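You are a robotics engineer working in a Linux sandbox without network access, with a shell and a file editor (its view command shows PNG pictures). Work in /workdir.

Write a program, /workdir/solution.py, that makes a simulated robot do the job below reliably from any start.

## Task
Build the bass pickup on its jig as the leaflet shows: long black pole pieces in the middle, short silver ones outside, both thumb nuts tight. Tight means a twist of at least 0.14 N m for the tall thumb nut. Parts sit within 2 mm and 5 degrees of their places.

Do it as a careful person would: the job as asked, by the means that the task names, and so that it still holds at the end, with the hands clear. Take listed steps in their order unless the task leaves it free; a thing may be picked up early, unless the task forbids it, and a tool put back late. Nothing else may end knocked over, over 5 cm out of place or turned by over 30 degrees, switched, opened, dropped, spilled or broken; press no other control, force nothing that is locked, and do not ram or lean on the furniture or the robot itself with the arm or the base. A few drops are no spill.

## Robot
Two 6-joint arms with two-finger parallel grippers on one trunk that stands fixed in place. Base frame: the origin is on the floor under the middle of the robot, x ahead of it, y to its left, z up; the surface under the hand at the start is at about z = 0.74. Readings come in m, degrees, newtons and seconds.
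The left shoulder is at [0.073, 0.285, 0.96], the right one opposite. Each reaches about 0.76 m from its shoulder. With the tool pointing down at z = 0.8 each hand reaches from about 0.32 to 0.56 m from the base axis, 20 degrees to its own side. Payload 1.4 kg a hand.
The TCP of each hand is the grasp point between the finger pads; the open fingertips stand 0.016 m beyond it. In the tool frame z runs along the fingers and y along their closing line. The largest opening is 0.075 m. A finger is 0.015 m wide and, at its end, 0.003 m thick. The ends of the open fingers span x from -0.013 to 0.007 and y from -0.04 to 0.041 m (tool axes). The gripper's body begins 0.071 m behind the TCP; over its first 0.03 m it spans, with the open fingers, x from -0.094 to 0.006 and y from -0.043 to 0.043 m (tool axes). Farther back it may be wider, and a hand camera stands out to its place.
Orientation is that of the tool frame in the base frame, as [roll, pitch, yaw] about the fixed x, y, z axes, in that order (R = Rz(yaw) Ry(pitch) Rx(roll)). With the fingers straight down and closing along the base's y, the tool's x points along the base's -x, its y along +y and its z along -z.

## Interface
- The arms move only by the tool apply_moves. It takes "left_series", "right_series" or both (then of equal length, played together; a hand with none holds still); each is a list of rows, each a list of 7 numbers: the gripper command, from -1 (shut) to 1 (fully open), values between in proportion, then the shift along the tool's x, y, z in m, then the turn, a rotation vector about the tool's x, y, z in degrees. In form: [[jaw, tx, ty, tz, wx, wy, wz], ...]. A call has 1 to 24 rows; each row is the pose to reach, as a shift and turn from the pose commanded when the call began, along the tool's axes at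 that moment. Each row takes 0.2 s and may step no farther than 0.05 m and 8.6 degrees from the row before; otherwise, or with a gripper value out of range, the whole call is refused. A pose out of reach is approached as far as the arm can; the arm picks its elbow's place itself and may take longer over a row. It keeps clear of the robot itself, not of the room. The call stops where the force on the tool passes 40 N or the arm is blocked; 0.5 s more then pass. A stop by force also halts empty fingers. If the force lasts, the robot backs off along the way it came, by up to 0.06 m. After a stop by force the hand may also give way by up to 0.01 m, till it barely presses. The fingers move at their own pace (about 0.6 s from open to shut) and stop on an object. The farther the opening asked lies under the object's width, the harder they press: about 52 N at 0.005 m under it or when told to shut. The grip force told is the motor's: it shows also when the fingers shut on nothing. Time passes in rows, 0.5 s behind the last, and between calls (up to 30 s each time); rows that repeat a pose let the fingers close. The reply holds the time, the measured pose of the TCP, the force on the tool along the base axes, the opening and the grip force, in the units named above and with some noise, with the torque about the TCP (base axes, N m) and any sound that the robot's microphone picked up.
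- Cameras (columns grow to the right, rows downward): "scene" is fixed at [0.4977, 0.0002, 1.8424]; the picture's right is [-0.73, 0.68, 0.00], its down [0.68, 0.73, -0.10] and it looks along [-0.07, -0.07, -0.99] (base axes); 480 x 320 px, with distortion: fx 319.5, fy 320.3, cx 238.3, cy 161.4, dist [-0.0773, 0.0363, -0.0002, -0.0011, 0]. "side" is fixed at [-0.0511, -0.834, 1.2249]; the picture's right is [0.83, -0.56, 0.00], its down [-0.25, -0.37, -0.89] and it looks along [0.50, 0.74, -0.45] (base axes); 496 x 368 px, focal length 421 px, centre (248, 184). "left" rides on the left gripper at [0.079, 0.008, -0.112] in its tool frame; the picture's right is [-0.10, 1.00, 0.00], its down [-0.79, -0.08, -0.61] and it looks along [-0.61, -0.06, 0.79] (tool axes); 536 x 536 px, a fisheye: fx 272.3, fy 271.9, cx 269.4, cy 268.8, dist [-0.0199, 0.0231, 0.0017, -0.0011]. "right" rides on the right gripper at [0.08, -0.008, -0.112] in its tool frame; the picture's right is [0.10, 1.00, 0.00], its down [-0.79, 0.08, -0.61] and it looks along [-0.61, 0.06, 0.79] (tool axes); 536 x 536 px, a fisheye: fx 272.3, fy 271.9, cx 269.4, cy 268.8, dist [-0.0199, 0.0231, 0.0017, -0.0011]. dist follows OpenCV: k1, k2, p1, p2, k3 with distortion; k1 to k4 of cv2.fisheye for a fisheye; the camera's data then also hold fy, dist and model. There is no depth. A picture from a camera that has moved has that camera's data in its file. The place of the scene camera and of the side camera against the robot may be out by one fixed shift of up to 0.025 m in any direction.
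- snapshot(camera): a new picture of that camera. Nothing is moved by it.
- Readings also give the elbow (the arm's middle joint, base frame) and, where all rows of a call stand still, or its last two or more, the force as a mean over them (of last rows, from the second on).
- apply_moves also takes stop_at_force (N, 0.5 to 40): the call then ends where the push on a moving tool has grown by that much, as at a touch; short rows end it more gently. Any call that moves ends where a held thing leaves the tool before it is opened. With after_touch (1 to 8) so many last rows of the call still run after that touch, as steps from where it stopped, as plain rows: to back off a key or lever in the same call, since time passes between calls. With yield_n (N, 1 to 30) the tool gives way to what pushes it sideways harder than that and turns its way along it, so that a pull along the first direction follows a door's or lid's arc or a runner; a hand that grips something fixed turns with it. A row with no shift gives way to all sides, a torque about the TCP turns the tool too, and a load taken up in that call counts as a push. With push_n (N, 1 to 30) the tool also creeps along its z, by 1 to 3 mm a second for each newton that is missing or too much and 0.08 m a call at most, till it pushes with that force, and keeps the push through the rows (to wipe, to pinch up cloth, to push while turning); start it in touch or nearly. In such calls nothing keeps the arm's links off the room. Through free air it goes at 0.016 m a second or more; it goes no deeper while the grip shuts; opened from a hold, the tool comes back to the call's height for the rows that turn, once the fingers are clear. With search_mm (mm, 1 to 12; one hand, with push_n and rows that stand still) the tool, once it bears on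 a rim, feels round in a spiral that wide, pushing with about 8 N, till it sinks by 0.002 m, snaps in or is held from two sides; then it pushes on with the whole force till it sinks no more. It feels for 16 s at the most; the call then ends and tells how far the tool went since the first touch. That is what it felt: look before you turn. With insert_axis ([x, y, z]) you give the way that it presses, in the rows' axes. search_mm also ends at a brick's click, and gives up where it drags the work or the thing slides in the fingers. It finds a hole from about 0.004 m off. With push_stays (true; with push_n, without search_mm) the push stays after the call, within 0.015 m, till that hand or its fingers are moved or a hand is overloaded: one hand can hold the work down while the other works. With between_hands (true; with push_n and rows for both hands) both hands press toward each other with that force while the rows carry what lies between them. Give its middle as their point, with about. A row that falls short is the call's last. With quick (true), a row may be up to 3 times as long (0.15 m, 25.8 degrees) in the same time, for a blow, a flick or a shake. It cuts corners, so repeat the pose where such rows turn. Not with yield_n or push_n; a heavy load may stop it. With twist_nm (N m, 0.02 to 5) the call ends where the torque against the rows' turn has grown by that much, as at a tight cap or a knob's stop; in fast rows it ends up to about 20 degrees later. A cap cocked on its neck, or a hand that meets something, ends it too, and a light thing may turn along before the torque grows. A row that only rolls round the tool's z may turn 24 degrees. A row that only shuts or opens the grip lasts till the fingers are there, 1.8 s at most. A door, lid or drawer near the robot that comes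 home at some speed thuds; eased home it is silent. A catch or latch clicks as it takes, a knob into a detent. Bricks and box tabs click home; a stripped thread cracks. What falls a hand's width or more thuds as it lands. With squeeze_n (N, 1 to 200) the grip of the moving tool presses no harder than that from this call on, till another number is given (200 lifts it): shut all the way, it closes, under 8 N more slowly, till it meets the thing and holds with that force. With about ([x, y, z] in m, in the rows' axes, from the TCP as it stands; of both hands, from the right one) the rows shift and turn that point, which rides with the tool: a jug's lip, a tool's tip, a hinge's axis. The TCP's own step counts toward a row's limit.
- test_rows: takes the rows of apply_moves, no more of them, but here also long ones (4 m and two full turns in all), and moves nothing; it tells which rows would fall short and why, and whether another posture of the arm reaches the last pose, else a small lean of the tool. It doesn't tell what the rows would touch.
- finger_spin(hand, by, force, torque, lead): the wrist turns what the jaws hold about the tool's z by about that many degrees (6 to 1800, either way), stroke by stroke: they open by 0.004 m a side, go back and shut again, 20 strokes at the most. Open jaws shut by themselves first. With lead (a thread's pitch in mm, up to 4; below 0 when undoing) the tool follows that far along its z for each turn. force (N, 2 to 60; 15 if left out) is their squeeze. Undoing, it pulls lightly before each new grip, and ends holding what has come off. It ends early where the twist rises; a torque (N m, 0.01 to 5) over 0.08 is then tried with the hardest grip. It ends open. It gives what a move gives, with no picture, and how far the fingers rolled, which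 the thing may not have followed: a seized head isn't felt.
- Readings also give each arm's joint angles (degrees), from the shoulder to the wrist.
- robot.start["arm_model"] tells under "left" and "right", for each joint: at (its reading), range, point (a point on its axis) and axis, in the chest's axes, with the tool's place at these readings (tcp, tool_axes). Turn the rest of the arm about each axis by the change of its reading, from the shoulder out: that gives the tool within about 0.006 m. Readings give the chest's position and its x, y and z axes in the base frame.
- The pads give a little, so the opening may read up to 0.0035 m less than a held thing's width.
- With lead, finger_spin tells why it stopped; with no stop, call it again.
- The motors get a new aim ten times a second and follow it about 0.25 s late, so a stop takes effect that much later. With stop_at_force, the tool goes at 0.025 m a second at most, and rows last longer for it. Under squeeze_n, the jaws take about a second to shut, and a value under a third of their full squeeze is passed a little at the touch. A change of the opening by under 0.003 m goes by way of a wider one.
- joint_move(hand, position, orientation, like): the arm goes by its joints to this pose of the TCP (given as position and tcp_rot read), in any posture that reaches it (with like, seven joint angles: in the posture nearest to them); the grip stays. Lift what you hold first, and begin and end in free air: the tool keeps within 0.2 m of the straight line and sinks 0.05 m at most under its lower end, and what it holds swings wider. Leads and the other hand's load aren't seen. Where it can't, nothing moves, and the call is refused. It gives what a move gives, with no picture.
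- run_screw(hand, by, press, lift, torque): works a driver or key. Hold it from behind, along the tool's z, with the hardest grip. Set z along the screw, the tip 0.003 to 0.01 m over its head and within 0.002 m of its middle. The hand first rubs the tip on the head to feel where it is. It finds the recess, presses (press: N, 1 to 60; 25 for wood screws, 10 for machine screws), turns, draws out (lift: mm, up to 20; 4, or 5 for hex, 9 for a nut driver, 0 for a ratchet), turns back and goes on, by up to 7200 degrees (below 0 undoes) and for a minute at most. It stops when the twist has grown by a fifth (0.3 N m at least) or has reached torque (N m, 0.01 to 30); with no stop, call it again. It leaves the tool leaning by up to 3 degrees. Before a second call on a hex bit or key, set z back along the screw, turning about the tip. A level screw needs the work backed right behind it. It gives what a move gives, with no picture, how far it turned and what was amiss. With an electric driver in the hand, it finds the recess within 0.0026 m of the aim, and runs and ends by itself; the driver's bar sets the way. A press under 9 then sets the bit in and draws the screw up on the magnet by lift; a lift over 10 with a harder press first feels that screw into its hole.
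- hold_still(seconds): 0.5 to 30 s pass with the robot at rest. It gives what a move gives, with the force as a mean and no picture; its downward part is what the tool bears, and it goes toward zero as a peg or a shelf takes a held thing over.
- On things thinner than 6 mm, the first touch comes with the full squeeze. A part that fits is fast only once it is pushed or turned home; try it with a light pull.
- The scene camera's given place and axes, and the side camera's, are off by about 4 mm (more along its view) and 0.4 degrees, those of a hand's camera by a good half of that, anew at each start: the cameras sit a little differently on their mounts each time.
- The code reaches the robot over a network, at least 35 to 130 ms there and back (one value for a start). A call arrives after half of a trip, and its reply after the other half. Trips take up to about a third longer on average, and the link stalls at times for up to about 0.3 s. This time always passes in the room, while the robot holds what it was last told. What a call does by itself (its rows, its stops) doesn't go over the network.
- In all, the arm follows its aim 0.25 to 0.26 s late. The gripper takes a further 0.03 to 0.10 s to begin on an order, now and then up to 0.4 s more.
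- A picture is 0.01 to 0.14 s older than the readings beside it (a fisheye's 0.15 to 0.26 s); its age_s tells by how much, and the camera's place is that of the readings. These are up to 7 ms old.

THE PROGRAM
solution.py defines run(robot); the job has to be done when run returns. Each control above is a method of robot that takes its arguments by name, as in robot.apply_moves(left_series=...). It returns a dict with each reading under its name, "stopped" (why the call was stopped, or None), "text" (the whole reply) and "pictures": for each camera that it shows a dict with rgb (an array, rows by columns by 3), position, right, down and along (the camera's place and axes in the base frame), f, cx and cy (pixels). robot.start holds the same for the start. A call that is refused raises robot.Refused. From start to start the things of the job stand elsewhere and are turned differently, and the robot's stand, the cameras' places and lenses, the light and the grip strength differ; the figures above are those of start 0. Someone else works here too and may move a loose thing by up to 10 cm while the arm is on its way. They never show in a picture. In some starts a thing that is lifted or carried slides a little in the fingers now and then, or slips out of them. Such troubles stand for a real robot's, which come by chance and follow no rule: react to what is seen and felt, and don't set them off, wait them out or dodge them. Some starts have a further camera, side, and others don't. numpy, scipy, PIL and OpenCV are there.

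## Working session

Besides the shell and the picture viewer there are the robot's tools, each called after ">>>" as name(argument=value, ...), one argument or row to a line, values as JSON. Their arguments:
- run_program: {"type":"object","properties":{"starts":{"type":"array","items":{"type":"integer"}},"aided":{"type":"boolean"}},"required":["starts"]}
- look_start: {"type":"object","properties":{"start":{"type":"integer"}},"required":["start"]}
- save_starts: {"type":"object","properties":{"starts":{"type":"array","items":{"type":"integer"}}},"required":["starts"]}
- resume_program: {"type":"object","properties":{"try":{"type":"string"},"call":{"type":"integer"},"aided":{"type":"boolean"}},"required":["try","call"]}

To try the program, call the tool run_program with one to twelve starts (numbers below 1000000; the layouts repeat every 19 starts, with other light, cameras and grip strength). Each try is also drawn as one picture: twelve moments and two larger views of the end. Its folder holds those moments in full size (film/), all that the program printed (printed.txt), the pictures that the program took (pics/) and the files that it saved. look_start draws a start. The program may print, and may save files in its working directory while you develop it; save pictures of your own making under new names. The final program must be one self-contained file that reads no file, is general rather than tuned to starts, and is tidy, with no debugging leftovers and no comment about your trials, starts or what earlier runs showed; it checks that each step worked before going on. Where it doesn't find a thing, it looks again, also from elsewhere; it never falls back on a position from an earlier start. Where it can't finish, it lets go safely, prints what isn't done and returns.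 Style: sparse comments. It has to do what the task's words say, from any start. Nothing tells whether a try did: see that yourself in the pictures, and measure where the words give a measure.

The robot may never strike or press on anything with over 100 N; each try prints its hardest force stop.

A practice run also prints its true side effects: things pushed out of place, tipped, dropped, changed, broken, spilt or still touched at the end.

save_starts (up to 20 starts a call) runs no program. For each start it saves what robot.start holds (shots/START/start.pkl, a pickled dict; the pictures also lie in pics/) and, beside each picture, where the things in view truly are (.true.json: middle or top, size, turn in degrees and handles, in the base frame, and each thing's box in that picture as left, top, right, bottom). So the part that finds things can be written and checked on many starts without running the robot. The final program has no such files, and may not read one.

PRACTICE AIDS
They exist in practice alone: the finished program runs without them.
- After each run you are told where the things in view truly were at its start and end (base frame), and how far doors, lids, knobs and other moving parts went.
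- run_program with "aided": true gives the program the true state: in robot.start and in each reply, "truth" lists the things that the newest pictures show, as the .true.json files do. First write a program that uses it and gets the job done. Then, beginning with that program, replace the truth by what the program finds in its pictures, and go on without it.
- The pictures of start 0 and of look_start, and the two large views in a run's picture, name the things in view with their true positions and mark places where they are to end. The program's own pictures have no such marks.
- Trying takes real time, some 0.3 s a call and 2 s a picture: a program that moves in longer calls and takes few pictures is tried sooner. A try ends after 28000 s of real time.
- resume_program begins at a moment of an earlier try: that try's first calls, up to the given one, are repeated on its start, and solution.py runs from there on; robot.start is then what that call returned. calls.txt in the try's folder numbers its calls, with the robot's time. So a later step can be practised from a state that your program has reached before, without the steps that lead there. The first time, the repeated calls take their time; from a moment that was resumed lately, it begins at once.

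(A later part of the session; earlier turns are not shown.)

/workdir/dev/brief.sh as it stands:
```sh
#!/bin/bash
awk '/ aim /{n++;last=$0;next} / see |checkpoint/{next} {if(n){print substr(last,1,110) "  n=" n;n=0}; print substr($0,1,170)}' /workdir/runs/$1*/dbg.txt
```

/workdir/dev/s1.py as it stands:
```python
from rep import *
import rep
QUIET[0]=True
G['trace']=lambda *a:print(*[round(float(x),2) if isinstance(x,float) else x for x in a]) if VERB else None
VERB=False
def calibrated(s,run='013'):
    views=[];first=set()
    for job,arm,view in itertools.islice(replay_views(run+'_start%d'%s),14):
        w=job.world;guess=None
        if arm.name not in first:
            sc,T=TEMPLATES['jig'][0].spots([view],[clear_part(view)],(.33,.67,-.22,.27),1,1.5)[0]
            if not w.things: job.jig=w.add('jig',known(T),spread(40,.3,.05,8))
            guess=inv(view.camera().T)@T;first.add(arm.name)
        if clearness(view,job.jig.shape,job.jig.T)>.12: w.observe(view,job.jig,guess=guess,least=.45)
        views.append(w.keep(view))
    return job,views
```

```bash
cd /workdir; cat src/i_job.py
```

```text
# ---------------------------------------------------------------- the job

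# Where a part sits on the plate (the plate and the nuts on the jig). Then, in mm: how high over that it first meets its
# guides, how far it sinks to be on them, under which height it may be let go, and to which it is lowered. Then how well
# it is aimed, in mm and degrees.
Seat = collections.namedtuple("Seat", "kind T entry bite free low aim twist")
SEATS = ([Seat("plate", place(z=JIG_TOP), STUD_TOP - JIG_TOP, 1.8, 4, 0, 0.55, 0.3)]
         + [Seat("spacer", place(x, 0, PLATE_TOP, 90), PIN_TOP - PLATE_TOP, 1.8, 4, 0, 0.5, 1) for x in (39.5, -39.5)]
         + [Seat("bar", place(z=PLATE_TOP), 3.4, 1.6, 1.8, 0, 0.45, 0.6)]
         + [Seat("coil", place(0, y, 7.6), PIN_TOP - 7.6, 1.8, 3, 0, 0.55, 0.5) for y in (-16, 16)]
         + [Seat("long pole", place(*p, PLATE_TOP), 18.6, 1.8, 9, 4.5, 0.6, 9) for p in INNER]
         + [Seat("short pole", place(*p, PLATE_TOP), 18.6, 1.8, 10, 6.5, 0.6, 9) for p in OUTER]
         + [Seat("shell", place(z=PLATE_TOP), 17.5, 1.8, 3, 0, 0.6, 0.35)]
         + [Seat("nut", place(*p, JIG_TOP + 5.6), STUD_TOP - JIG_TOP - 5.6, 1.8, 7.8, 5.5, 0.6, 9) for p in STUDS])
ASIDE = [(0, 0)] * 3 + [(1.2, 0), (-1.2, 0), (0, 1.2), (0, -1.2), (0, 0), (1.3, 1.3), (-1.3, -1.3), (1.3, -1.3), (-1.3, 1.3)]
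SHOULDER_JOINT = np.eye(6)[1]
THREAD = 0.8
TIGHT = 0.22


class Job(Bench):

    # ---- taking and laying down

    def look_at(self, arm, thing, tipped=False):
        """A picture of a loose part and of what stands near it. Gives how well the part was seen."""
        view = arm.view()
        for mark in self.world.all("jig", "tray", "rack"):
            if norm(mark.centre - thing.centre) < 0.14:
                quality = self.world.observe(view, mark, *[SLID] * (mark is not self.jig))
                if mark is thing.parent and quality < 0.25 and not thing.fresh:
                    self.lose(mark, mark.centre)
                    raise Mishap("the " + mark.kind + " is not where it was")
        slacks = [] if thing.parent and thing.kind in ROUND else [level_cov(thing.T, 4, 0.2, 0.2, 5)]
        return self.world.observe(view, thing, *slacks, *[TIPPED] * bool(tipped and thing.kind in LEANING), least=0.22, gain=0.1)

    def approach(self, thing, grip):
        """Brings the open fingers round the part, watching it on the way down."""
        arm, style = grip.arm, grip.hold.style
        planned, best = thing.T, 0.0 if thing.fresh else 0.5

        def tool(height):
            return raised(off_table(thing.T @ grip.hold.G)[0], height)

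        def watch(first=False):
            nonlocal best
            quality = self.look_at(arm, thing, first or tilt_of(thing.T) > 3)
            if quality < 0.4 * best - 0.02:
                self.lose(thing, thing.centre)
                raise Mishap("the " + thing.kind + " is not where it was")
            if (np.abs(untwist(inv(planned) @ thing.T)) > 10 * UNITS).any():
                raise Mishap("the " + thing.kind + " has moved")
            best = quality

        self.travel(arm, self.over(arm, tool(55), 0), opening=0.075)
        watch(True)
        arm.line(tool(max(12, thing.shape.high[2] / MM - style.tip + 9)), opening=min(grip.opening + 0.012, 0.075))
        watch()
        across = 1.3 if grip.opening - style.width * MM > 0.008 else 0.8
        arm.settle(tool((arm.T[2, 3] - tool(0)[2, 3]) / MM), (2 * across, 2 * across, 4, 2, 2, 2), 2)
        arm.line(tool(3), speed=0.25, opening=grip.opening)
        along = 1.0 if thing.kind in ROUND or thing.kind == "plate" else 2.0
        for attempt in range(4):
            watch()
            miss = np.abs(arm.miss(tool(0))[0])
            if attempt and (miss < np.array([along, across, 0.9, 1.2, 1.2, 1.3]) * (1 + 0.35 * attempt)).all():
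                break
            arm.settle(tool(0), (along, across, 0.8, 1, 1, 1))
        trace("grasp", arm.miss(tool(0))[0])

    def pick(self, thing, grip):
        arm, hold = grip.arm, grip.hold
        thing.put(thing.pose @ grip.like, 0.0, thing.parent)
        self.approach(thing, grip)
        self.emptied.append(thing.centre)
        holder, thing.fresh = thing.parent, False
        arm.play([arm.sent] * 5, 0.0)
        trace("width", arm.width * 1e3)
        if not self.fits(arm, hold):
            arm.grip(grip.opening)
            arm.line(raised(arm.T, 35), speed=0.3)
            self.world.refuted.append((thing.kind, thing.centre))
            self.lose(thing, thing.centre)
            raise Mishap("the fingers missed the " + thing.kind)
        self.attach(arm, thing, hold)
        arm.line(raised(arm.T, 30), speed=0.2)
        if holder:
            holder.loosen(spread(1.5, 0, 0, 1.5))
        self.check_held(arm, arm.view(), *self.slides(arm))

    @staticmethod
    def fits(arm, hold):
        return max(hold.style.width - 4.5, 0.7) < arm.width / MM < hold.style.width + 3

    def attach(self, arm, thing, hold):
        """The closing fingers have drawn the part to their middle."""
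        thing.put(thing.pose, 0.0, arm)
        arm.held, arm.hold = thing, hold
        pinch = hold.G @ frame(hold.pad)
        A = adjoint(pinch)
        thing.loosen(A @ sigmas(0.4, 2, 0.3, 2, 1, 0.1 if thing.kind in ROUND else 2) @ A.T)
        self.world.assume(arm.pose.inv() @ thing.pose @ pinch, frame(hold.pad), sigmas(99, 0.25, 99, 0.5, 99, 0.5))

    def check_held(self, arm, view, *slips):
        """Follows the part if it has slipped about the pads in one of these ways."""
        thing = arm.held
        if not self.fits(arm, arm.hold):
            raise Mishap("the " + thing.kind + " has left the fingers")
        A = adjoint(inv(thing.local) @ frame(arm.hold.pad))
        return self.world.observe(view, thing, *[A @ slip @ A.T for slip in slips], least=0.3, gain=0.13)

    @staticmethod
    def slides(arm):
        """A carried part may slide down between the pads and swing about them."""
        slip, down = sigmas(0.7, 0.1, 0.7, 0.3, 5, 0.3), arm.T[2, :3] * [1, 0, 1] * 2.5 * MM
        slip[:3, :3] += np.outer(down, down)
        return slip, slip * 6

    def release(self, arm, opening):
        thing = arm.held
        arm.grip(opening)
        thing.put(thing.pose, spread(0.5, 0.5, 0.5, 0.5))
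        arm.held = None
        arm.line(raised(arm.T, 30), speed=0.3)
        return thing

    def lay_down(self, grip, T):
        arm, thing = grip.arm, grip.arm.held
        self.travel(arm, raised(T, 30) @ inv(thing.local))
        self.check_held(arm, self.with_jig(arm.view()), *self.slides(arm))
        arm.line(raised(T, 5) @ inv(thing.local), speed=0.3)
        arm.settle(raised(T, 3) @ inv(thing.local), (3, 3, 2, 1.2, 1.2, 4))
        arm.line(raised(T, -3) @ inv(thing.local), speed=0.15)
        self.release(arm, grip.opening)
        thing.put(known(levelled(thing.T, TABLE)), spread(2.5, 0.2, 0.2, 2))
        self.look_at(arm, thing)

    def rake(self, thing, grip, pull, T):
        arm = grip.arm
        self.approach(thing, grip)
        start = thing.T @ grip.hold.G
        thing.put(known(T), spread(9, 0.2, 0.2, 14))
        way = np.linspace(0, 1, int(norm(pull) / 0.003))
        arm.play(arm.led([shifted(start, pull * s - UP * 3 * MM * min(1, 4 * s)) for s in way], 0.85))
        trace("raked", arm.miss(shifted(start, pull))[0])
        arm.line(raised(arm.T, 30), speed=0.3)
        arm.line(raised(arm.T, 30), opening=0.075)
        if self.look_at(arm, thing) < 0.35:
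            self.lose(thing, thing.centre)

    # ---- setting a part in its seat

    def base(self, seat):
        return self.jig if seat.kind in ("plate", "nut") else self.world.all("plate")[0]

    def look_at_seat(self, arm, seat, *slips):
        view = arm.view()
        self.world.observe(view, self.jig)
        kinds = {"bar": "spacer", "coil": "spacer", "nut": "shell"}.get(seat.kind, "coil")
        for thing in self.world.all(kinds, "plate" if seat.kind != "nut" else None):
            if thing.seat:
                self.world.observe(view, thing)
        if arm.held:
            self.check_held(arm, view, *slips)
        return view

    def offset(self, arm, seat, goal):
        """The held part's pose against its seat in the seat's axes, and how each joint changes that."""
        part = arm.held
        D = inv(self.base(seat).T @ goal) @ part.T
        return untwist(D) / UNITS, np.kron(np.eye(2), D[:3, :3]) @ adjoint(inv(part.local)) @ arm.J / UNITS[:, None]

    def guided(self, arm, seat, goal):
        """Whether the held part has gone onto its guides."""
        x = self.offset(arm, seat, goal)[0]
        rise = abs(x[4]) * DEG * arm.held.shape.high[0] / MM / 2
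        return x[2] + rise < seat.entry - seat.bite and norm(x[:2]) < 2.8

    def aim(self, arm, seat, goal, aside):
        """Nudges the part over its seat, to where lowering the shoulder alone will bring it onto its guides."""
        tolerance = np.array([seat.aim, seat.aim, 2.4, 1.2, 0.9, seat.twist])
        for attempt in range(10):
            self.look_at_seat(arm, seat, *self.slides(arm))
            x, J = self.offset(arm, seat, goal)
            x[2] -= seat.entry
            onto = np.eye(6) - np.outer(J[:, 1], np.eye(6)[2]) / J[2, 1]
            onto[2] = np.eye(6)[2]
            miss = (np.r_[aside, 4.5, 0, 0, 0] - onto @ x) / tolerance
            trace("aim", x, miss)
            if self.guided(arm, seat, goal) or (np.abs(miss) < 1 + np.array([1, 1, 2, 2, 2, 1]) * 0.12 * (attempt + 1)).all():
                break
            arm.nudge(arm.best_nudge(miss, onto @ J / tolerance[:, None]))

    def tap(self, arm, seat, goal):
        """Lowers the shoulder. Tells whether the part went onto its guides."""
        x, J = self.offset(arm, seat, goal)
        start = arm.q + SHOULDER_JOINT * arm.friction[0, 1]
        down = start + SHOULDER_JOINT * max(0, x[2] - seat.entry + 4) / -J[2, 1]
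        arm.play([*np.linspace(start, down, 4)[1:], down, down])
        for more in (0.35, 0.7):
            if self.offset(arm, seat, goal)[0][2] > seat.entry - seat.bite - 0.8:
                arm.play([down + SHOULDER_JOINT * more] * 3)
        self.look_at_seat(arm, seat, sigmas(0.1, 0.1, 0.1, 0.1, 3, 0.1))
        trace("tap", self.offset(arm, seat, goal)[0] - np.eye(6)[2] * seat.entry, self.guided(arm, seat, goal))
        return self.guided(arm, seat, goal)

    def lower(self, arm, seat, goal):
        """Down the guides. Tells whether the part may be let go."""
        for deeper in (1.5, 4, 7):
            arm.line(self.tool_for(arm, seat, goal, seat.low - deeper), speed=0.12)
            trace("lowered", self.offset(arm, seat, goal)[0])
            if self.offset(arm, seat, goal)[0][2] < seat.free:
                break
        if "pole" not in seat.kind:
            return True
        self.look_at_seat(arm, seat, sigmas(0.2, 0.1, 0.2, 0.1, 12, 0.1))
        x = self.offset(arm, seat, goal)[0]
        trace("down", x)
        return x[2] < seat.entry - 5 and norm(x[:2]) < 3.5 and norm(x[3:5]) < 8

    def feel_depth(self, arm, seat, goal):
        """A round part that does not sink stands on the rim, and that tells how far it is from the camera."""
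        part = arm.held
        if part.kind in ROUND and abs(self.offset(arm, seat, goal)[0][2] - seat.entry) < 8:
            part.loosen(along_sight(part, inv(arm.mount.T) @ part.T, 3))
            self.world.assume((self.base(seat).pose @ goal).inv() @ part.pose, place(z=seat.entry), sigmas(99, 99, 0.5, 99, 99, 99))

    def tool_for(self, arm, seat, goal, height):
        return raised(self.base(seat).T @ goal, height) @ inv(arm.held.local)

    def insert(self, arm, seat, goal):
        self.travel(arm, self.tool_for(arm, seat, goal, seat.entry + 24))
        self.look_at_seat(arm, seat, *self.slides(arm))
        arm.line(self.tool_for(arm, seat, goal, seat.entry + 7), speed=0.25)
        for aside in ASIDE:
            self.aim(arm, seat, goal, aside)
            if self.tap(arm, seat, goal) and self.lower(arm, seat, goal):
                return
            self.feel_depth(arm, seat, goal)
            x, J = self.offset(arm, seat, goal)
            arm.nudge(SHOULDER_JOINT * max(5, seat.entry + 5 - x[2]) / J[2, 1])
        raise Mishap("the " + seat.kind + " does not go into its seat")

    def sits(self, thing, seat, goal, views):
        """Whether the pictures show the part in its seat rather than near it."""
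        base, qualities = self.base(seat), []
        for cov in (spread(0.5, 0.3, 0.2, min(seat.twist, 0.8)), spread(2.5, 4, 4, 3)):
            with self.world.supposing():
                thing.put(base.pose @ goal, cov, base)
                qualities.append(np.mean([self.world.observe(view, thing, least=0.2) for view in views]))
                moved = (apply(inv(base.T @ goal) @ thing.T, thing.shape.rims[:, :3]) - thing.shape.rims[:, :3]) / MM
        astray = np.abs(moved).max() > 2.8 and moved[:, 2].min() > -1.5
        trace("sits", thing.kind, np.array(qualities), moved.min(0), moved.max(0))
        return qualities[0] > (max(0.25, qualities[1] - 0.12) if astray else 0.2)

    def confirm(self, arm, thing, seat, goal):
        base = self.base(seat)
        views = [self.look_at_seat(arm, seat)]
        if not self.sits(thing, seat, goal, views):
            views = self.views_of(apply(base.T @ goal, thing.shape.middle), 0.17)
            if not self.sits(thing, seat, goal, views):
                thing.put(base.pose @ goal, spread(3, 5, 6, 4))
                quality = np.mean([self.world.observe(view, thing, spread(8, 8, 15, 15), least=0.3) for view in views])
                thing.fresh = True
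                if quality < 0.35:
                    self.lose(thing, thing.centre)
                raise Mishap("the " + seat.kind + " is not in its seat")
        thing.put(base.pose @ goal, spread(0.4, 0.2, 0.1, min(seat.twist, 0.8)), base)
        self.world.observe(views[-1], thing)
        thing.seat = seat

    # ---- the nuts

    def stroke_range(self, arm, seat, hold, now):
        """The yaws about now between which the hand can turn the nut."""
        yaws = now + np.arange(-150, 151, 7.5)
        tools = np.array([[raised(self.jig.T @ seat.T @ place(yaw=yaw), h) @ hold.G for yaw in yaws] for h in (0, 8)])
        margin = arm.margin(tools).min(0)
        low = high = len(yaws) // 2
        while high - low < 18:
            ahead, behind = margin[low - 1], margin[high + 1]
            if max(ahead, behind) < 3:
                break
            low, high = (low - 1, high) if ahead > behind else (low, high + 1)
        return yaws[low], yaws[high]

    def wind(self, arm, tool, start, end, **options):
        """Turns the held nut clockwise. Gives the reason if the robot stopped."""
        yaws = np.linspace(start, end, int((start - end) / 7.5) + 2)
        rows = arm.led([tool(yaw, -2) for yaw in yaws], 0.6)
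        stopped = arm.send(rows, 0.0, **options)
        trace("wind", stopped and stopped[:60], "lag", rows[-1] - arm.q, arm.reply[arm.name + "_moment"][2], self.torque(arm), arm.width * 1e3)
        return stopped

    @staticmethod
    def torque(arm):
        """The twist that the held nut bears about its axis."""
        lever = arm.T[:3, :3] @ arm.hold.pad
        return (arm.reply[arm.name + "_moment"] - np.cross(lever, arm.reply[arm.name + "_force"]))[2]

    def tighten(self, arm, tool, start):
        """Turns on in small steps while the twist rises. Tells whether the nut is tight."""
        felt = []
        for yaw in start - np.arange(0, 48, 3):
            if self.wind(arm, tool, yaw, yaw - 3):
                return False
            felt.append(self.torque(arm))
            if len(felt) > 2 and felt[-1] > TIGHT + 0.08 and felt[-2] > TIGHT:
                return True
            if len(felt) > 8 and max(felt[-3:]) < 0.14:
                return False
        return sorted(felt)[-4] > TIGHT

    def screw(self, arm, nut, seat, goal):
        hold, height = arm.hold, seat.entry - 3

        def tool(yaw, above=0.0):
            return raised(self.jig.T @ seat.T @ place(yaw=yaw), height + above) @ hold.G

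        def heading():
            return low + wrap(yaw_of(inv(self.jig.T @ seat.T) @ arm.T @ inv(hold.G)) - low - 60) + 60

        low, high = self.stroke_range(arm, seat, hold, yaw_of(inv(seat.T) @ goal))
        trace("strokes", low, high)
        stiff, tight = False, 0
        for stroke in range(70):
            start, gripped = heading(), self.fits(arm, hold)
            if gripped and stiff:
                stiff = self.tighten(arm, tool, start)
                tight += stiff
            elif gripped:
                stiff = bool(self.wind(arm, tool, start, min(low, start - 3), twist_nm=TIGHT))
            height = max(0.0, height - THREAD * (start - heading()) / 360)
            trace("turned", start - heading(), height, gripped, stiff, tight)
            arm.play([arm.angles(tool(heading(), 1))] * 4, 0.036)
            arm.held = None
            arm.go(*[tool(yaw, 1) for yaw in np.linspace(heading(), high, 10)[1:]])
            if stroke % 3 == 0 or stiff or not gripped:
                nut.put(self.jig.pose @ seat.T @ place(z=height), spread(0.3, 1.5 if stroke else 2.5, 0.7, 0.1), self.jig)
                quality = self.world.observe(self.look_at_seat(arm, seat), nut)
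                seen = (inv(seat.T) @ nut.local)[2, 3] / MM
                height += 0.6 * (seen - height)
                trace("nut", quality, seen)
                if quality < 0.25 and (stroke == 0 or not gripped):
                    break
            if tight >= (1 if height < 2 else 2):
                arm.line(raised(arm.T, 35), speed=0.3)
                nut.seat = seat
                return
            arm.settle(tool(high, 0.0), (1.5, 1.5, 1.2, 3, 3, 9), 3)
            arm.play([arm.sent] * 4, 0.0)
        arm.grip(0.036)
        arm.line(raised(arm.T, 35), speed=0.3)
        self.lose(nut, nut.centre)
        raise Mishap("the nut does not go down its stud")

    # ---- the whole

    def choose(self, seat, planners):
        """A part for the seat and a way for it, with the place where it is laid down if it needs a new grip."""
        goal, options = raised(self.base(seat).T @ seat.T, seat.low), []
        for thing, planner in planners:
            way = planner.direct(thing.T, goal)
            if way:
                options.append((way.cost, thing, way, None))
        for thing, planner in planners:
            staged = min([option[0] for option in options] + [9]) > 4.5 and planner.staged(thing.T, goal)
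            if staged:
                options.append((staged[0] + 2.5, thing, *staged[1:]))
        return min(options, key=lambda option: option[0], default=(np.inf, None, None, None))

    def advance(self, seat):
        """Brings a part into the seat, or to a better place for that."""
        planners = [(thing, Planner(self.world, self.arms, thing)) for thing in self.find(seat.kind)]
        cost, thing, way, via = self.choose(seat, planners)
        for far, planner in planners if cost > 11 and seat.kind in RAKED else ():
            raked = planner.raked(far.T)
            if raked and (not way or raked[0].cost < way.take.cost - 1):
                trace("rake", far, raked[0].arm, raked[0].cost, raked[1] * 1e3, raked[2][:2, 3] * 1e3, yaw_of(raked[2]))
                return self.rake(far, *raked)
        if not way:
            self.lose(planners[0][0], planners[0][0].centre)
            raise Mishap("no " + seat.kind + " can be taken")
        trace("way", thing, way.take, way.put, via is not None and (via[:2, 3], yaw_of(via)))
        self.pick(thing, way.take)
        if via is not None:
            return self.lay_down(way.put, via @ way.put.like)
        arm, goal = way.put.arm, seat.T @ way.put.like
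        self.insert(arm, seat, goal)
        if seat.kind == "nut":
            return self.screw(arm, thing, seat, goal)
        self.release(arm, way.put.opening)
        self.confirm(arm, thing, seat, goal)

    def recover(self):
        """Leaves both hands empty and above the things."""
        for arm in self.arms:
            if arm.held and not self.fits(arm, arm.hold):
                self.lose(arm.held, arm.T[:3, 3])
                arm.held = None
            if arm.T[2, 3] < TRAVEL - 0.02:
                arm.line(raised(arm.T, 30), speed=0.3)
            if arm.held:
                planner = Planner(self.world, [arm], arm.held)
                places, cost = planner.free_places()
                grip = Grip(0, arm, arm.hold, None, min(arm.width + 0.012, 0.075))
                places = (places[:, None] @ planner.likes).reshape(-1, 4, 4)
                cost = np.repeat(cost, len(planner.likes)) + effort(arm, places @ arm.hold.G)
                self.lay_down(grip, places[np.argmin(cost + 3 * np.linalg.norm(places[:, :3, 3] - arm.T[:3, 3], axis=1))])

    def filled(self, seat):
        return any(thing.seat is seat for thing in self.world.things)

    def fill(self, seat):
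        for attempt in range(12):
            try:
                self.recover()
                self.advance(seat)
            except Mishap as mishap:
                print("trying again:", mishap)
                trace("MISHAP", mishap)
                for arm in self.arms:
                    arm.troubles.append((arm.ideal(arm.T), 1))
            if self.filled(seat):
                return
        raise Failure("the " + seat.kind + " could not be put in")

    def leave(self):
        """Puts down what the hands hold and takes them out of the way."""
        for attempt in range(3):
            with contextlib.suppress(Mishap):
                self.recover()
        for arm in self.arms:
            with contextlib.suppress(Mishap):
                arm.grip(0.075 if arm.held else arm.opening)
                self.park(arm)


def run(robot):
    job = Job(robot)
    try:
        job.survey()
        for seat in SEATS:
            job.fill(seat)
    except (Failure, Mishap) as failure:
        print("giving up:", failure)
    job.leave()
    left = [seat.kind for seat in SEATS if not job.filled(seat)]
    print("not done: " + ", ".join(left) if left else "the pickup is built and both nuts are tight")
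```

```bash
cd /workdir; tail -qn1 runs/023_start*/dbg.txt; nproc; for s in 1 5 14; do grep DONE runs/023_start$s/dbg.txt | awk '{printf "%s:%s/%s/%s ", $3,$1,$(NF-1),$NF}'; echo; grep -c snapshot runs/023_start$s/calls.txt; done; ls runs; df -h . | tail -1
```

```text
 964 cpu 229.86 real 4556.77
1044 cpu 411.22 real 4777.37
1488 cpu 411.84 real 5208.18
1114 cpu 353.56 real 5201.63
 947 cpu 225.34 real 4698.07
 894 cpu 240.27 real 5201.45
1197 cpu 215.64 real 5201.02
 851 cpu 196.9 real 3695.41
 818 cpu 194.08 real 3645.87
 989 cpu 313.49 real 5200.47
 283 cpu 139.48 real 1149.77
 675 cpu 227.66 real 2737.32
2
0:70/141/418 1:107/185/546 2:136/226/668 3:167/267/798 4:192/303/890 5:224/313/994 6:437/313/2157 7:466/313/2280 8:492/313/2418 9:563/313/2650 10:590/313/2750 11:620/313/2876 12:646/313/3027 13:672/313/3129 14:697/313/3215 15:829/313/3778 16:960/313/4549 
311
0:72/142/460 1:105/181/578 2:142/188/734 3:168/188/843 4:202/319/954 5:232/361/1051 6:282/369/1221 7:312/369/1342 8:344/369/1460 9:392/369/1646 10:420/369/1779 11:450/369/1936 12:479/369/2086 13:509/369/2228 14:548/369/2366 15:680/369/2912 16:814/369/3638 
259
0:66/142/414 1:97/178/517 2:128/215/641 3:169/267/801 4:196/304/889 5:225/341/971 6:256/380/1097 7:288/418/1210 8:361/505/1585 9:397/545/1733 10:426/580/1854 11:451/614/1972 12:478/645/2074 13:502/675/2179 14:593/800/2565 15:754/808/3679 16:943/1513/4692 
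307
002_start1
003_start0
004_start0
005_start0
006_start0
007_start10
007_start4
007_start6
008_start10
009_start10
009_start4
009_start6
010_start10
010_start4
010_start6
011_start4
011_start6
012_start10
012_start4
012_start6
013_start0
013_start1
013_start10
013_start15
013_start16
013_start17
013_start2
013_start3
013_start5
013_start7
013_start8
013_start9
014_start13
014_start15
014_start20
014_start25
014_start39
014_start41
014_start6
014_start7
014_start9
015_start0
015_start13
015_start17
015_start2
015_start3
015_start6
016_start0
016_start3
016_start6
017_start3
018_start6
019_start3
019_start6
020_start3
021_start0
021_start13
021_start15
021_start17
021_start2
021_start3
021_start6
021_start8
022_start0
022_start10
022_start11
022_start12
022_start14
022_start16
022_start18
022_start3
022_start4
022_start7
022_start8
022_start9
023_start1
023_start10
023_start11
023_start12
023_start14
023_start16
023_start3
023_start4
023_start5
023_start7
023_start8
023_start9
/dev/vda        252G  6.4G   75G   8% /
```

```bash
cd /workdir/dev; ./brief.sh 023_start5 | head -150; cat ov.py; cat g1.py
```

```text
  31   found tray(411,146,0.0,101,0.3) 0.56 -0.4429593 0.26094496
  31   found rack(373,-229,0.3,89,0.1) 0.59 -0.50376475 0.31104827
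  31   found shell(591,-432,0.0,102,0.1) 0.57 0.05176589 0.15585297
  31   found plate(441,399,0.0,52,0.2) 0.67 -0.4102608 0.9012044
  31   found coil(292,345,0.1,106,0.1) 0.61 -0.8023448 0.024350107
  31   found coil(553,193,-0.1,71,0.2) 0.57 -1.1272726 0.12963545
  31   found long pole(390,-245,5.0,89,0.2) 0.69 -0.8879998 -0.00023794174
  31   found short pole(356,-245,5.1,89,0.6) 0.57 0.31287807 -0.021452874
  31   found short pole(391,-215,5.1,89,0.6) 0.61 0.33636537 -0.030705988
  31   found long pole(357,-215,5.3,89,0.3) 0.72 -0.7691465 -0.033287764
  31   found short pole(389,-276,4.9,89,0.3) 0.63 0.31081036 -0.029571563
  31   found long pole(355,-275,5.2,89,0.4) 0.68 -0.82727194 -0.010532081
  31   found short pole(358,-185,5.3,89,0.9) 0.56 0.33347413 -0.025519282
  31   found spacer(343,166,14.1,101,0.3) 0.65 0.2734284 0.19713627
  31   found spacer(355,101,14.2,101,0.1) 0.69 0.26290074 0.21654272
  31   found nut(509,-305,-0.1,-0,0.1) 0.7 -0.30892855 0.8729302
  31   found nut(605,-280,0.0,-0,0.2) 0.67 -0.4118948 0.9162556
  31   found bar(556,-78,-0.2,6,0.1) 0.56 -0.279775 -0.036971346
  31   found long pole(373,-53,0.3,-0,0.1) 0.68 -0.8610582 -0.10066706
  31 surveyed [jig(450,-30,-0.6,90,0.1), leaflet(734,32,130.8,-88,69.0), tray(411,146,-0.1,101,0.2), rack(373,-230,0.1,89,0.1), shell(591,-433,0.2,102,0.2), plate(441,400
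  31 way plate(441,400,0.0,52,0.1) <left w34@39 p15 y180 o48 c0.1> <left w34@39 p15 y0 o48 c0.5> False
  34 MISHAP the plate is not where it was
  35 search_at [0.44 0.4  0.75] plate
  39   found plate(367,442,0.1,49,0.1) 0.68 0.18384823 0.19401458
  39 way plate(367,442,0.1,49,0.1) <left w34@39 p20 y180 o48 c0.2> <left w34@39 p20 y0 o48 c0.4> False
  47 grasp [ 0.37 -0.62  0.13  0.02 -0.5   0.13]
  48 width 33.6
  66 aim [-0.35 -1.39  2.39 -0.51  0.18  0.12] [-0.31  1.2   0.88  0.23 -0.02 -0.42]  n=7
  68 tap [ 1.    0.24 -5.42  0.09 -0.26  0.17] True
  69 lowered [ 0.78 -0.06  0.84  0.15 -0.27  0.16]
  72 sits plate [0.6  0.61] [ 0.69 -0.17  0.73] [0.91 0.23 1.33]
  72 DONE 0 plate 142 460
  73 way spacer(356,102,14.1,100,0.2) <left w8@0 p20 y180 o22 c0.2> <left w8@0 p20 y180 o22 c0.7> False
  84 grasp [-1.68  0.14 -0.06 -0.03  0.05  0.37]
  85 width 6.8
  99 aim [ 1.15 -1.18  3.88 -1.21  0.06 -0.09] [-0.    0.54  0.26  0.77 -0.49  0.08]  n=5
 101 tap [-0.24  0.29 -4.34 -0.83  0.54 -0.03] True
 102 lowered [ 0.86  0.91  1.06 -0.34  0.09  0.08]
 105 sits spacer [0.75 0.76] [-0.4   0.38  0.34] [-0.39  0.5   0.52]
 105 DONE 1 spacer 181 578
 106 way spacer(344,165,13.4,100,0.4) <right w8@0 p25 y0 o22 c1.0> <right w8@0 p25 y180 o22 c0.8> False
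 127 grasp [ 0.51  1.4  -0.02  0.79  0.64  0.19]
 128 width 6.7
 136 aim [ 1.22  1.28  3.33 -0.1  -0.92 -0.24] [-0.19 -0.99  0.49  0.3   0.61  0.24]  n=2
 138 tap [-0.2  -0.32 -4.68 -0.64 -0.32 -0.32] True
 139 lowered [-0.7   0.36  0.9  -0.2  -0.34  0.01]
 142 sits spacer [0.66 0.66] [-1.11 -0.2   0.4 ] [-1.08 -0.15  0.7 ]
 142 DONE 2 spacer 188 734
 143 way bar(556,-78,-0.3,6,0.1) <right w21@0 p25 y0 o35 c0.5> <right w21@0 p25 y0 o35 c0.7> False
 153 grasp [ 0.    0.35 -0.43 -0.23  0.74 -0.02]
 154 width 19.9
 162 aim [ 0.14 -0.54  1.12  0.26 -0.25  0.23] [ 0.25  0.28  1.41 -0.32  0.19 -0.39]  n=2
 164 tap [-0.62  0.42 -3.79  0.58 -0.03  0.24] True
 165 lowered [ 0.09 -0.13 -0.97  0.22 -0.28  0.02]
 168 sits bar [0.67 0.81] [ 0.91  0.36 -3.01] [1.31 0.73 0.11]
 168 DONE 3 bar 188 843
 169 way coil(293,345,0.1,106,0.2) <left w21@0 p25 y0 o35 c0.3> <left w21@0 p25 y180 o35 c1.0> False
 178 grasp [-0.7  -0.9   0.12 -0.35  0.03  0.02]
 179 width 20.0
 196 aim [ 0.76  1.31  3.69 -0.23 -0.16  0.35] [ 0.06 -0.53  0.34  0.48 -0.1  -0.7 ]  n=6
 198 tap [-0.42 -0.34 -6.05 -0.98  0.39  0.34] True
 199 lowered [-0.27 -0.09  0.14 -0.36 -0.07  0.33]
 202 sits coil [0.71 0.71] [ 0.14  0.07 -0.04] [0.26 0.52 0.14]
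 202 DONE 4 coil 319 954
 203 way coil(553,193,-0.1,71,0.2) <left w21@0 p20 y0 o35 c1.3> <left w21@0 p20 y180 o26 c0.9> False
 215 grasp [ 1.61  1.12 -0.17 -0.03  0.08  0.41]
 216 width 20.1
 225 aim [ 0.61  1.35  5.   -0.17 -0.52 -0.27] [ 1.05  0.05 -0.21  0.53  0.16  0.53]  n=2
 228 tap [-0.55 -0.36 -6.71 -0.93  0.1  -0.31] True
 229 lowered [-0.1   0.74  0.21 -0.16 -0.37  0.17]
 232 sits coil [0.71 0.73] [-0.46 -0.72  0.46] [-0.33 -0.58  1.18]
 232 DONE 5 coil 361 1051
 233 way long pole(355,-274,5.1,89,0.4) <right w10@0 p0 y-90 o24 c0.0> <right w10@0 p0 y-165 o24 c0.2> False
 243 grasp [-0.97  0.28 -0.11  0.11  0.32 -0.  ]
 244 width 7.9
 247   ! apply_moves stopped in row 8 (right hand): the held thing left the tool; the commanded pose is now the measured one ['stopped in row 8 (right hand): the held thi
 248 MISHAP stopped in row 8 (right hand): the held thing left the tool
 248 way long pole(390,-245,5.0,89,0.3) <right w10@0 p0 y-45 o24 c0.0> <right w10@0 p0 y-165 o24 c0.2> False
 258 grasp [ 0.07  1.33  0.52  0.26 -0.04 -0.11]
 259 width 8.1
 275 aim [ 0.05  1.75  4.05 -0.18  0.35 -4.32] [-0.69 -0.42  0.19  0.56 -0.26  0.48]  n=6
 277 tap [-0.01 -0.56 -4.93 -0.93  0.2  -4.26] True
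 278 lowered [-0.13 -0.65  3.46 -0.03  0.26  0.01]
 279 down [-0.15 -0.6   3.55 -0.01  0.22  0.07]
 282 sits long pole [0.6  0.62] [ 0.29 -0.19 -1.37] [ 1.27 -0.17 -1.03]
 282 DONE 6 long pole 369 1221
 282 way long pole(355,-214,5.2,87,0.3) <right w10@0 p0 y-30 o24 c0.0> <right w10@0 p0 y60 o24 c0.0> False
 292 grasp [ 1.05  0.42 -0.02  0.01 -0.42  0.39]
 293 width 8.2
 305 aim [-0.51 -0.48  3.25  0.29 -0.78 -1.32] [ 0.17 -1.3   0.52 -0.59  1.02  0.15]  n=4
 307 tap [-0.    0.86 -6.57  1.11 -1.01 -1.27] True
 308 lowered [-0.81  0.73  2.64 -0.22 -0.05 -0.17]
 309 down [-0.36  0.33  3.16 -0.27 -0.06 -0.07]
 312 sits long pole [0.56 0.  ] [-0. -0. -0.] [-0. -0. -0.]
 312 DONE 7 long pole 369 1342
 312 way long pole(373,-53,0.3,-0,0.1) <right w10@0 p-5 y150 o24 c0.1> <right w10@0 p-5 y-165 o24 c0.3> False
 321 grasp [-0.37  0.28  0.29  0.1   0.07 -0.31]
 322 width 7.9
 337 aim [ 0.06  1.8   4.43  0.22  0.   -0.72] [-0.75 -0.32  0.03  0.26  0.14  0.08]  n=5
 339 tap [ 0.54 -0.56 -5.27 -0.64 -0.13 -0.69] True
 340 lowered [0.12 0.95 4.41 0.17 0.03 0.08]
 341 down [ 0.36 -0.55  3.75 -0.06 -0.07  0.22]
 344 sits long pole [0.51 0.51] [-0.13 -0.21 -1.56] [ 1.06  0.49 -1.07]
 344 DONE 8 long pole 369 1460
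 344 search_at [ 0.42 -0.17  0.85] long pole
 348   found long pole(348,-280,5.3,86,0.9) 0.49 -0.46285424 0.0034029782
 348 way long pole(348,-280,5.3,86,0.9) <right w10@0 p5 y-45 o24 c0.0> <right w10@0 p5 y-150 o24 c0.1> False
 358 grasp [-0.55  0.96 -1.18  0.16  0.1   0.35]
 359 width 8.2
 369 aim [ 0.33  1.47  4.46 -0.12  0.74 -6.41] [-0.82  0.47  0.02  0.58 -0.76  0.71]  n=3
 373 tap [ 0.71  1.02  1.7  -0.62  0.64 -6.43] False
 385 aim [0.56 2.23 3.52 0.66 0.1  1.2 ] [-1.15 -1.41  0.41 -0.17 -0.06 -0.13]  n=6
 387 tap [ 0.55 -0.98 -6.6  -0.48  0.04  1.23] True
 388 lowered [ 0.45 -0.19  7.81  0.02  0.1   0.24]
 389 down [0.28 0.22 8.16 0.1  0.18 0.22]
 392 sits long pole [0.56 0.47] [-1.26 -1.42 -7.33] [-0.66 -0.65 -6.99]
 392 DONE 9 long pole 369 1646
 392 way short pole(355,-187,5.2,87,0.9) <right w10@0 p0 y-165 o24 c0.0> <right w10@0 p0 y-165 o24 c0.1> False
 402 grasp [-0.46  0.12 -0.22  0.38 -0.06  0.08]
 403 width 8.0
 413 aim [-0.23  0.95  3.31  0.4  -0.4   0.21] [-0.06  0.55  0.49  0.02  0.54 -0.02]  n=3
 415 tap [ 0.17 -1.31 -5.6  -0.47 -0.53  0.24] True
 416 lowered [-0.28 -1.34  5.8  -0.12 -0.33  0.24]
 417 down [-0.32 -1.32  5.61 -0.1  -0.34  0.21]
 420 sits short pole [0.7 0.7] [-0.26 -0.57  0.22] [ 0.1  -0.4   0.37]
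 420 DONE 10 short pole 369 1779
 420 way short pole(385,-278,5.0,87,0.3) <right w10@0 p5 y-75 o24 c0.0> <right w10@0 p5 y30 o24 c0.0> False
 430 grasp [ 0.25  0.98  0.44  0.14 -0.37  0.11]
 431 width 8.2
 443 aim [ 0.87 -1.17  3.71  0.4  -0.11  7.34] [-1.08 -0.6   0.33 -0.76  0.05 -0.82]  n=4
 445 tap [-0.3   0.95 -6.62  1.3   0.22  7.31] True
 446 lowered [ 0.16 -0.11  6.29  0.09  0.12  0.18]
 447 down [-0.05  0.2   6.24  0.06  0.31  0.11]
 450 sits short pole [0.65 0.72] [-1.27  0.59  1.79] [0.16 0.62 2.36]
 450 DONE 11 short pole 369 1936
 450 way short pole(351,-247,5.1,89,0.7) <right w10@0 p20 y15 o24 c0.2> <right w10@0 p20 y-30 o24 c0.3> False
 463 grasp [ 1.09 -1.24  0.8  -0.26 -0.03  0.34]
 464 width 8.2
 472 aim [ 1.09 -0.28  3.98  0.14 -0.96  7.13] [ 0.4  -0.5   0.22 -0.28  0.57 -0.79]  n=2
 474 tap [-1.44  0.58 -6.74  0.71 -0.12  7.15] True
 475 lowered [-0.55 -0.9   6.27  0.29 -0.03 -0.02]
 476 down [-1.04 -0.75  5.61  0.34 -0.02 -0.01]
 479 sits short pole [0.63 0.68] [-1.76 -0.79  0.94] [-0.43  0.03  1.57]
 479 DONE 12 short pole 369 2086
 479 way short pole(383,-219,5.1,87,0.6) <right w10@0 p15 y30 o24 c0.1> <right w10@0 p15 y-30 o24 c0.2> False
 491 grasp [ 0.27  1.26 -0.64  0.1   0.02 -0.24]
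 492 width 8.3
 502 aim [ 0.65 -0.27  3.23  0.86  0.01 -2.52] [ 0.87 -0.27  0.53 -0.84 -0.44  0.28]  n=3
 504 tap [-1.8   0.5  -6.86  1.29  1.03 -2.56] True
 505 lowered [-1.94 -0.61  3.73  0.43  0.29 -0.16]
# python3 ov.py RUN call call ... [-z zoom] [-b x0,y0,x1,y1] [-n]
import sys,pickle,glob,cv2,numpy as np
from base import grid,save
a=sys.argv[1:];run=glob.glob('/workdir/runs/'+a.pop(0)+'*')[0];k=2.5;box=None;marks=True;cols=3
while '-z' in a:i=a.index('-z');k=float(a[i+1]);del a[i:i+2]
while '-c' in a:i=a.index('-c');cols=int(a[i+1]);del a[i:i+2]
while '-b' in a:i=a.index('-b');box=list(map(int,a[i+1].split(',')));del a[i:i+2]
if '-n' in a:a.remove('-n');marks=False
import os
if os.path.exists('../v/a.png'): os.remove('../v/a.png')
ims=[]
for c in a:
    c=str(max(n for n in [int(f[-8:-4]) for f in glob.glob(run+'/ov/*.pkl')] if n<=int(c)))
    L,j=pickle.load(open(f'{run}/ov/{int(c):04d}.pkl','rb'));im=cv2.imdecode(j,1)
    x0,y0,x1,y1=box or (165,135,375,315)
    im=cv2.resize((255*(im[y0:y1,x0:x1]/255)**.75).astype(np.uint8),None,fx=k,fy=k,interpolation=cv2.INTER_CUBIC)
    for kind,p,w,q in L if marks else []:
        for (u,v),ww in zip(p,w): cv2.circle(im,(int(((u-x0+.5)*k-.5)*16),int(((v-y0+.5)*k-.5)*16)),9,(0,255,0) if ww>.3 else (255,0,0),-1,cv2.LINE_AA,4)
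    cv2.putText(im,c+' '+' '.join('%s%.2f'%(l[0][:2],l[3]) for l in L),(4,14),0,.45,(255,255,0),1,cv2.LINE_AA);ims.append(im)
save('../v/a.png',grid(ims,min(cols,len(ims))))
import pickle,cv2,numpy as np,re,glob
np.set_printoptions(precision=0,suppress=True,linewidth=200)
for s in (1,3,4,5,7,9,10,11,12,14,16):
    L=open(f'../runs/023_start{s}/dbg.txt').read().split('\n');res=[]
    for i,l in enumerate(L):
        if ' width 8' in l or ' width 7' in l:
            m=re.search(r'see (\d+) . longpole',L[i+1])
            if not m: continue
            d,j=pickle.load(open(f'../runs/023_start{s}/ov/%04d.pkl'%int(m.group(1)),'rb'));im=cv2.imdecode(j,1).astype(np.float32)
            uv=d[-1][1];v0=uv[:,1].min();v=v0+9;row=uv[np.abs(uv[:,1]-v)<2]
            if len(row)<2 or np.ptp(row[:,0])<10: continue
            u=(row[:,0].min()+row[:,0].max())/2
            xs=np.arange(u-16,u+16,.125,dtype=np.float32)
            p=np.mean([cv2.remap(im,xs[None],np.full((1,len(xs)),v+k,np.float32),cv2.INTER_CUBIC)[0] for k in (-2,-1,0,1,2)],0).mean(1).clip(0)
            if min(p[:20].mean(),p[-20:].mean())<110: continue
            w=[]
            for g in (1,1.6,2.2):
                q=p**g;st=q[8:]-q[:-8];w.append((st.argmax()-st.argmin())/8)
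            res.append('%.1f/%.1f/%.1f'%tuple(w));last=p[::8]
    print(s,res,last[3:15] if res else "")
print(last)
```

```bash
cd /workdir; for r in 015 016 017 018 019 020 021 022; do echo $r $(for d in runs/${r}_*; do tail -qn1 $d/dbg.txt | awk '{printf "%s:%d ", $1,$5}'; done); done; sed -n 245,300p runs/023_start5/calls.txt | cut -c1-150
```

```text
015 333:1155 631:2690 556:2458 293:1077 297:1051 312:1014
016 145:258 145:262 145:263
017 113:150
018 98:229
019 204:244 204:246
020 128:143
021 615:1387 1040:4019 818:2953 461:1135 865:4049 295:822 1051:4209 915:3185
022 49:415 89:618 150:799 379:579 73:490 98:581 31:394 70:427 51:400 59:504 84:593 55:532
245 383.1 s apply_moves
246 383.2 s snapshot
247 385.4 s apply_moves
248 386.2 s joint_move
249 389.9 s apply_moves
250 389.9 s snapshot
251 392.1 s apply_moves
252 392.2 s snapshot
253 393.7 s apply_moves
254 395.3 s apply_moves
255 395.3 s snapshot
256 397.1 s apply_moves
257 398.2 s apply_moves
258 398.3 s snapshot
259 400.4 s apply_moves
260 402.4 s apply_moves
261 402.5 s snapshot
262 407.0 s apply_moves
263 407.1 s snapshot
264 409.1 s apply_moves
265 409.1 s snapshot
266 411.2 s apply_moves
267 411.2 s snapshot
268 413.2 s apply_moves
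269 413.3 s snapshot
270 415.1 s apply_moves
271 415.2 s snapshot
272 416.9 s apply_moves
273 417.0 s snapshot
274 418.8 s apply_moves
275 418.9 s snapshot
276 421.1 s apply_moves
277 421.1 s snapshot
278 424.0 s apply_moves
279 424.1 s snapshot
280 425.8 s apply_moves
281 427.7 s apply_moves
282 427.7 s snapshot
283 433.6 s apply_moves
284 433.6 s snapshot
285 435.6 s apply_moves
286 435.7 s snapshot
287 437.5 s apply_moves
288 439.1 s apply_moves
289 439.1 s snapshot
290 440.9 s apply_moves
291 442.1 s apply_moves
292 442.1 s snapshot
293 444.4 s apply_moves
294 446.4 s apply_moves
295 446.5 s snapshot
296 450.6 s apply_moves
297 450.7 s snapshot
298 452.7 s apply_moves
299 452.8 s snapshot
300 454.7 s apply_moves
```

```bash
cd /workdir; ls runs/023_start1 runs/023_start1/pics | head -40; ls runs/023_start1/pics | wc -l; ls runs/022_start0/rec | wc -l; cat dev/s11.py dev/base.py; cat runs/023_start1/pics/$(ls runs/023_start1/pics | grep json | tail -1)
```

```text
runs/023_start1:
calls.txt
ck
dbg.txt
film
film.png
layout.pkl
moves.txt
ov
pics
printed.txt
solution.py

runs/023_start1/pics:
000_left.json
000_left.png
000_right.json
000_right.png
000_scene.json
000_scene.png
000_side.json
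000_side.png
005_left.json
005_left.png
008_left.json
008_left.png
010_left.json
010_left.png
013_left.json
013_left.png
015_left.json
015_left.png
018_left.json
018_left.png
020_left.json
020_left.png
024_right.json
024_right.png
027_right.json
027_right.png
630
32
import s1
from s1 import *
def survey(run,s):
    job,views=calibrated(s,run);s1.VERB=True;t0=time.time()
    F=Finder(job.world,views);F.search_leaflet();F.search_all()
    s1.VERB=False
    TR=[t for t in truths(run+'_start%d'%s) if t['name'] in KINDS]
    for t in pickle.load(open('/workdir/runs/%s_start%d/start.pkl'%(run,s),'rb'))['truth']:
        if t['name'] not in KINDS: continue
        k=KINDS[t['name']];c=[x for x in job.world.all(k)];d=min([norm(x.centre-t['centre']) for x in c]+[9])
        if d>.004: print('TRUTH',s,k,t['centre'],t['tilt'],round(d*1e3,1),[(round(q,2),(p*1e3).round()) for q,kk,p in sorted(F.doubts,key=lambda d:-d[0]) if kk==k][:3])
    for x in job.world.things:
        if x.kind in LOOKS and min([norm(x.centre-t['centre']) for t in TR if KINDS[t['name']]==x.kind]+[9])>.006: print('FALSE',s,x)
    print('COUNT',s,{k:F.missing(k) for k in LOOKS if F.missing(k)},round(time.time()-t0))
for s in sys.argv[2:]: survey(sys.argv[1],int(s))
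import numpy as np, cv2, json, pickle, glob
from scipy.spatial.transform import Rotation as Rot
np.set_printoptions(precision=4,suppress=True,linewidth=160)
def loadpic(f):
    c=json.load(open(f.replace('.png','.json'))); c['rgb']=cv2.imread(f)[...,::-1].copy(); return c
def camT(c):
    R=np.array([c['right'],c['down'],c['along']],float).T
    u,_,vt=np.linalg.svd(R); T=np.eye(4);T[:3,:3]=u@vt;T[:3,3]=c['position'];return T
def projc(c,P):
    x,y,z=P[...,0],P[...,1],P[...,2]
    fx=c['f'];fy=c.get('fy',fx);d=c.get('dist',[0]*5)
    if c.get('model')=='fisheye':
        r=np.hypot(x,y)+1e-12; th=np.arctan2(r,z); t2=th*th
        k=th*(1+t2*(d[0]+t2*(d[1]+t2*(d[2]+t2*d[3]))))/r
        u,v=x*k,y*k
    else:
        a,b=x/z,y/z;r2=a*a+b*b;k=1+r2*(d[0]+r2*(d[1]+r2*d[4]))
        u=a*k+2*d[2]*a*b+d[3]*(r2+2*a*a);v=b*k+d[2]*(r2+2*b*b)+2*d[3]*a*b
    return np.stack([fx*u+c['cx'],fy*v+c['cy']],-1)
def proj(c,P,T=None):
    T=camT(c) if T is None else T
    return projc(c,(np.asarray(P,float)-T[:3,3])@T[:3,:3])
def ortho(c,z,x0,x1,y0,y1,res,T=None):
    xs=np.arange(x1,x0,-res);ys=np.arange(y1,y0,-res)
    X,Y=np.meshgrid(xs,ys,indexing='ij');uv=proj(c,np.stack([X,Y,X*0+z],-1),T).astype(np.float32)
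    return cv2.remap(c['rgb'],uv[...,0],uv[...,1],cv2.INTER_CUBIC)
def save(f,im): cv2.imwrite(f,np.ascontiguousarray(im[...,::-1]))
def grid(ims,cols):
    h=max(i.shape[0] for i in ims); w=max(i.shape[1] for i in ims)
    rows=(len(ims)+cols-1)//cols
    M=np.zeros((rows*h,cols*w,3),np.uint8)
    for k,i in enumerate(ims): M[k//cols*h:k//cols*h+i.shape[0],k%cols*w:k%cols*w+i.shape[1]]=i
    return M
{"position": [0.4885, -0.0882, 0.8743], "right": [-0.9437, -0.3308, -0.008], "down": [-0.1635, 0.4448, 0.8806], "along": [-0.2878, 0.8323, -0.4738], "f": 272.3, "cx": 269.4, "cy": 268.8, "fy": 271.9, "dist": [-0.0199, 0.0231, 0.0017, -0.0011], "model": "fisheye", "age_s": 0.203}
```

```bash
cd /workdir/dev; cat s1.py; cat ed.py; cat fake.py | head -80
```

```text
from rep import *
import rep
QUIET[0]=True
G['trace']=lambda *a:print(*[round(float(x),2) if isinstance(x,float) else x for x in a]) if VERB else None
VERB=False
def calibrated(s,run='013'):
    views=[];first=set()
    for job,arm,view in itertools.islice(replay_views(run+'_start%d'%s),14):
        w=job.world;guess=None
        if arm.name not in first:
            sc,T=TEMPLATES['jig'][0].spots([view],[clear_part(view)],(.33,.67,-.22,.27),1,1.5)[0]
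            if not w.things: job.jig=w.add('jig',known(T),spread(40,.3,.05,8))
            guess=inv(view.camera().T)@T;first.add(arm.name)
        if clearness(view,job.jig.shape,job.jig.T)>.12: w.observe(view,job.jig,guess=guess,least=.45)
        views.append(w.keep(view))
    return job,views
def sub(f,a,b,n=1):
    f=f if '/' in f else '/workdir/src/'+f
    s=open(f).read(); assert s.count(a)>=1,(f,a); open(f,'w').write(s.replace(a,b) if n==0 else s.replace(a,b,n))
def between(f,a,b,new):
    f=f if '/' in f else '/workdir/src/'+f
    s=open(f).read(); i=s.index(a); j=s.index(b,i+1) if b else len(s); open(f,'w').write(s[:i]+new+s[j:])
# offline smoke test with a perfect robot that sees nothing
import pickle,os,sys,numpy as np
s=int(sys.argv[1]);os.makedirs(f'/tmp/fake_start{s}',exist_ok=True);os.chdir(f'/tmp/fake_start{s}');os.system('rm -rf dbg.txt ck ov')
G={'__name__':'sol'};exec(open('/workdir/solution.py').read(),G);globals().update({k:v for k,v in G.items() if not k.startswith('__')})
class R:
    class Refused(Exception):pass
    def __init__(s,n):
        s.start=pickle.load(open(f'/workdir/shots/{n%19}/start.pkl','rb'));s.T={h:read_pose(s.start,h) for h in SIDE};s.w={h:.075 for h in SIDE};s.t=0;s.winds=0;s.pics=0;s.calls=0;s.q={h:inverse(SIDE[h],s.T[h]) for h in SIDE};s.c=dict(s.q)
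    def apply_moves(s,**k):
        stopped=None;s.calls+=1
        for h in SIDE:
            rows=k.get(h+'_series')
            if not rows:continue
            assert len(rows)<=24;prev=np.eye(4)
            for r in rows:
                T=twist(np.r_[r[1:4],np.array(r[4:])*DEG]);d=untwist(inv(prev)@T);prev=T
                s.follow(h,s.T[h]@T,2)
                assert k.get('quick') or norm(d[:3])<=.05 and norm(d[3:])<=8.6*DEG,(d,rows)
            s.follow(h,s.T[h]@T,6);s.T[h]=s.T[h]@T;w=.0375*(1+rows[-1][0]);s.w[h]=max(w,s.hold[h]);s.t+=.2*len(rows)+.6
            if 'twist_nm' in k:
                s.winds+=1
                if s.winds>18: stopped='twist';s.T[h]=forward(SIDE[h],s.q[h])[0];s.c[h]=s.q[h]
        r={'stopped':stopped,'text':'time_s: 1','time_s':s.t}
        for h in SIDE:
            M=forward(SIDE[h],s.q[h])[0];r[h+'_position']=M[:3,3];r[h+'_tcp_rot']=Rotation.from_matrix(M[:3,:3]).as_euler('xyz',degrees=True);r[h+'_gripper_width']=s.w[h]
            r[h+'_joint angles']=np.insert(s.q[h],2,0);r[h+'_force']=[0,0,0];r[h+'_moment']=[0,0,.35*(s.winds>18)]
        return r
    def follow(s,h,T,n):
        g=inverse(SIDE[h],T)
        for _ in range(n): s.c[h]=s.c[h]+(g-s.c[h])*.6;s.q[h]=np.clip(s.q[h],s.c[h]-FRICTION*.85,s.c[h]+FRICTION*.85)
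    def joint_move(s,hand,position,orientation,like):
        s.T[hand]=frame(position,Rotation.from_euler("xyz",orientation,degrees=True).as_matrix());return s.apply_moves()
    def snapshot(s,camera):
        p=dict(s.start['pictures'][camera]);s.pics+=1
        if camera in SIDE:p['rgb']=p['rgb']*0+100
        return {'pictures':{camera:p},'truth':[]}
def survey(job):
    for kind,T in pickle.load(open('/workdir/dev/lay/%d.pkl'%(s%19),'rb')): job.world.add(kind,known(T),spread(.1,.1,.1,.1))
    job.jig=job.world.all('jig')[0]
    for arm in job.arms[::-1]: job.park(arm)
    for arm in job.arms:
        for yaw, distance in ((25, 0.36), (60, 0.33), (0, 0.33)): job.view_from(arm, (0.47, -0.05 * arm.side), yaw * arm.side, 0, distance)
        for spot, yaw, pitch, distance in TOUR:
            job.view_from(arm, np.array(spot) * [1, -arm.side] if spot else job.jig.centre, -yaw * arm.side, pitch, distance)
Job.survey=survey;World.observe=lambda *a,**k:0.7
_pick=Job.pick
def pick(job,thing,grip): r.hold[grip.arm.name]=grip.hold.style.width*MM;r.winds=0;_pick(job,thing,grip)
Job.pick=pick
r=R(s);r.hold={h:0 for h in SIDE};G['run'](r);print(s,'time',round(r.t),'calls',r.calls,'pics',r.pics)
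```

```bash
cd /workdir/dev; python3 ov.py 023_start5 275 279 282 413 417 420 -z 3 -b 190,150,370,310
```

```text
(no output)
```

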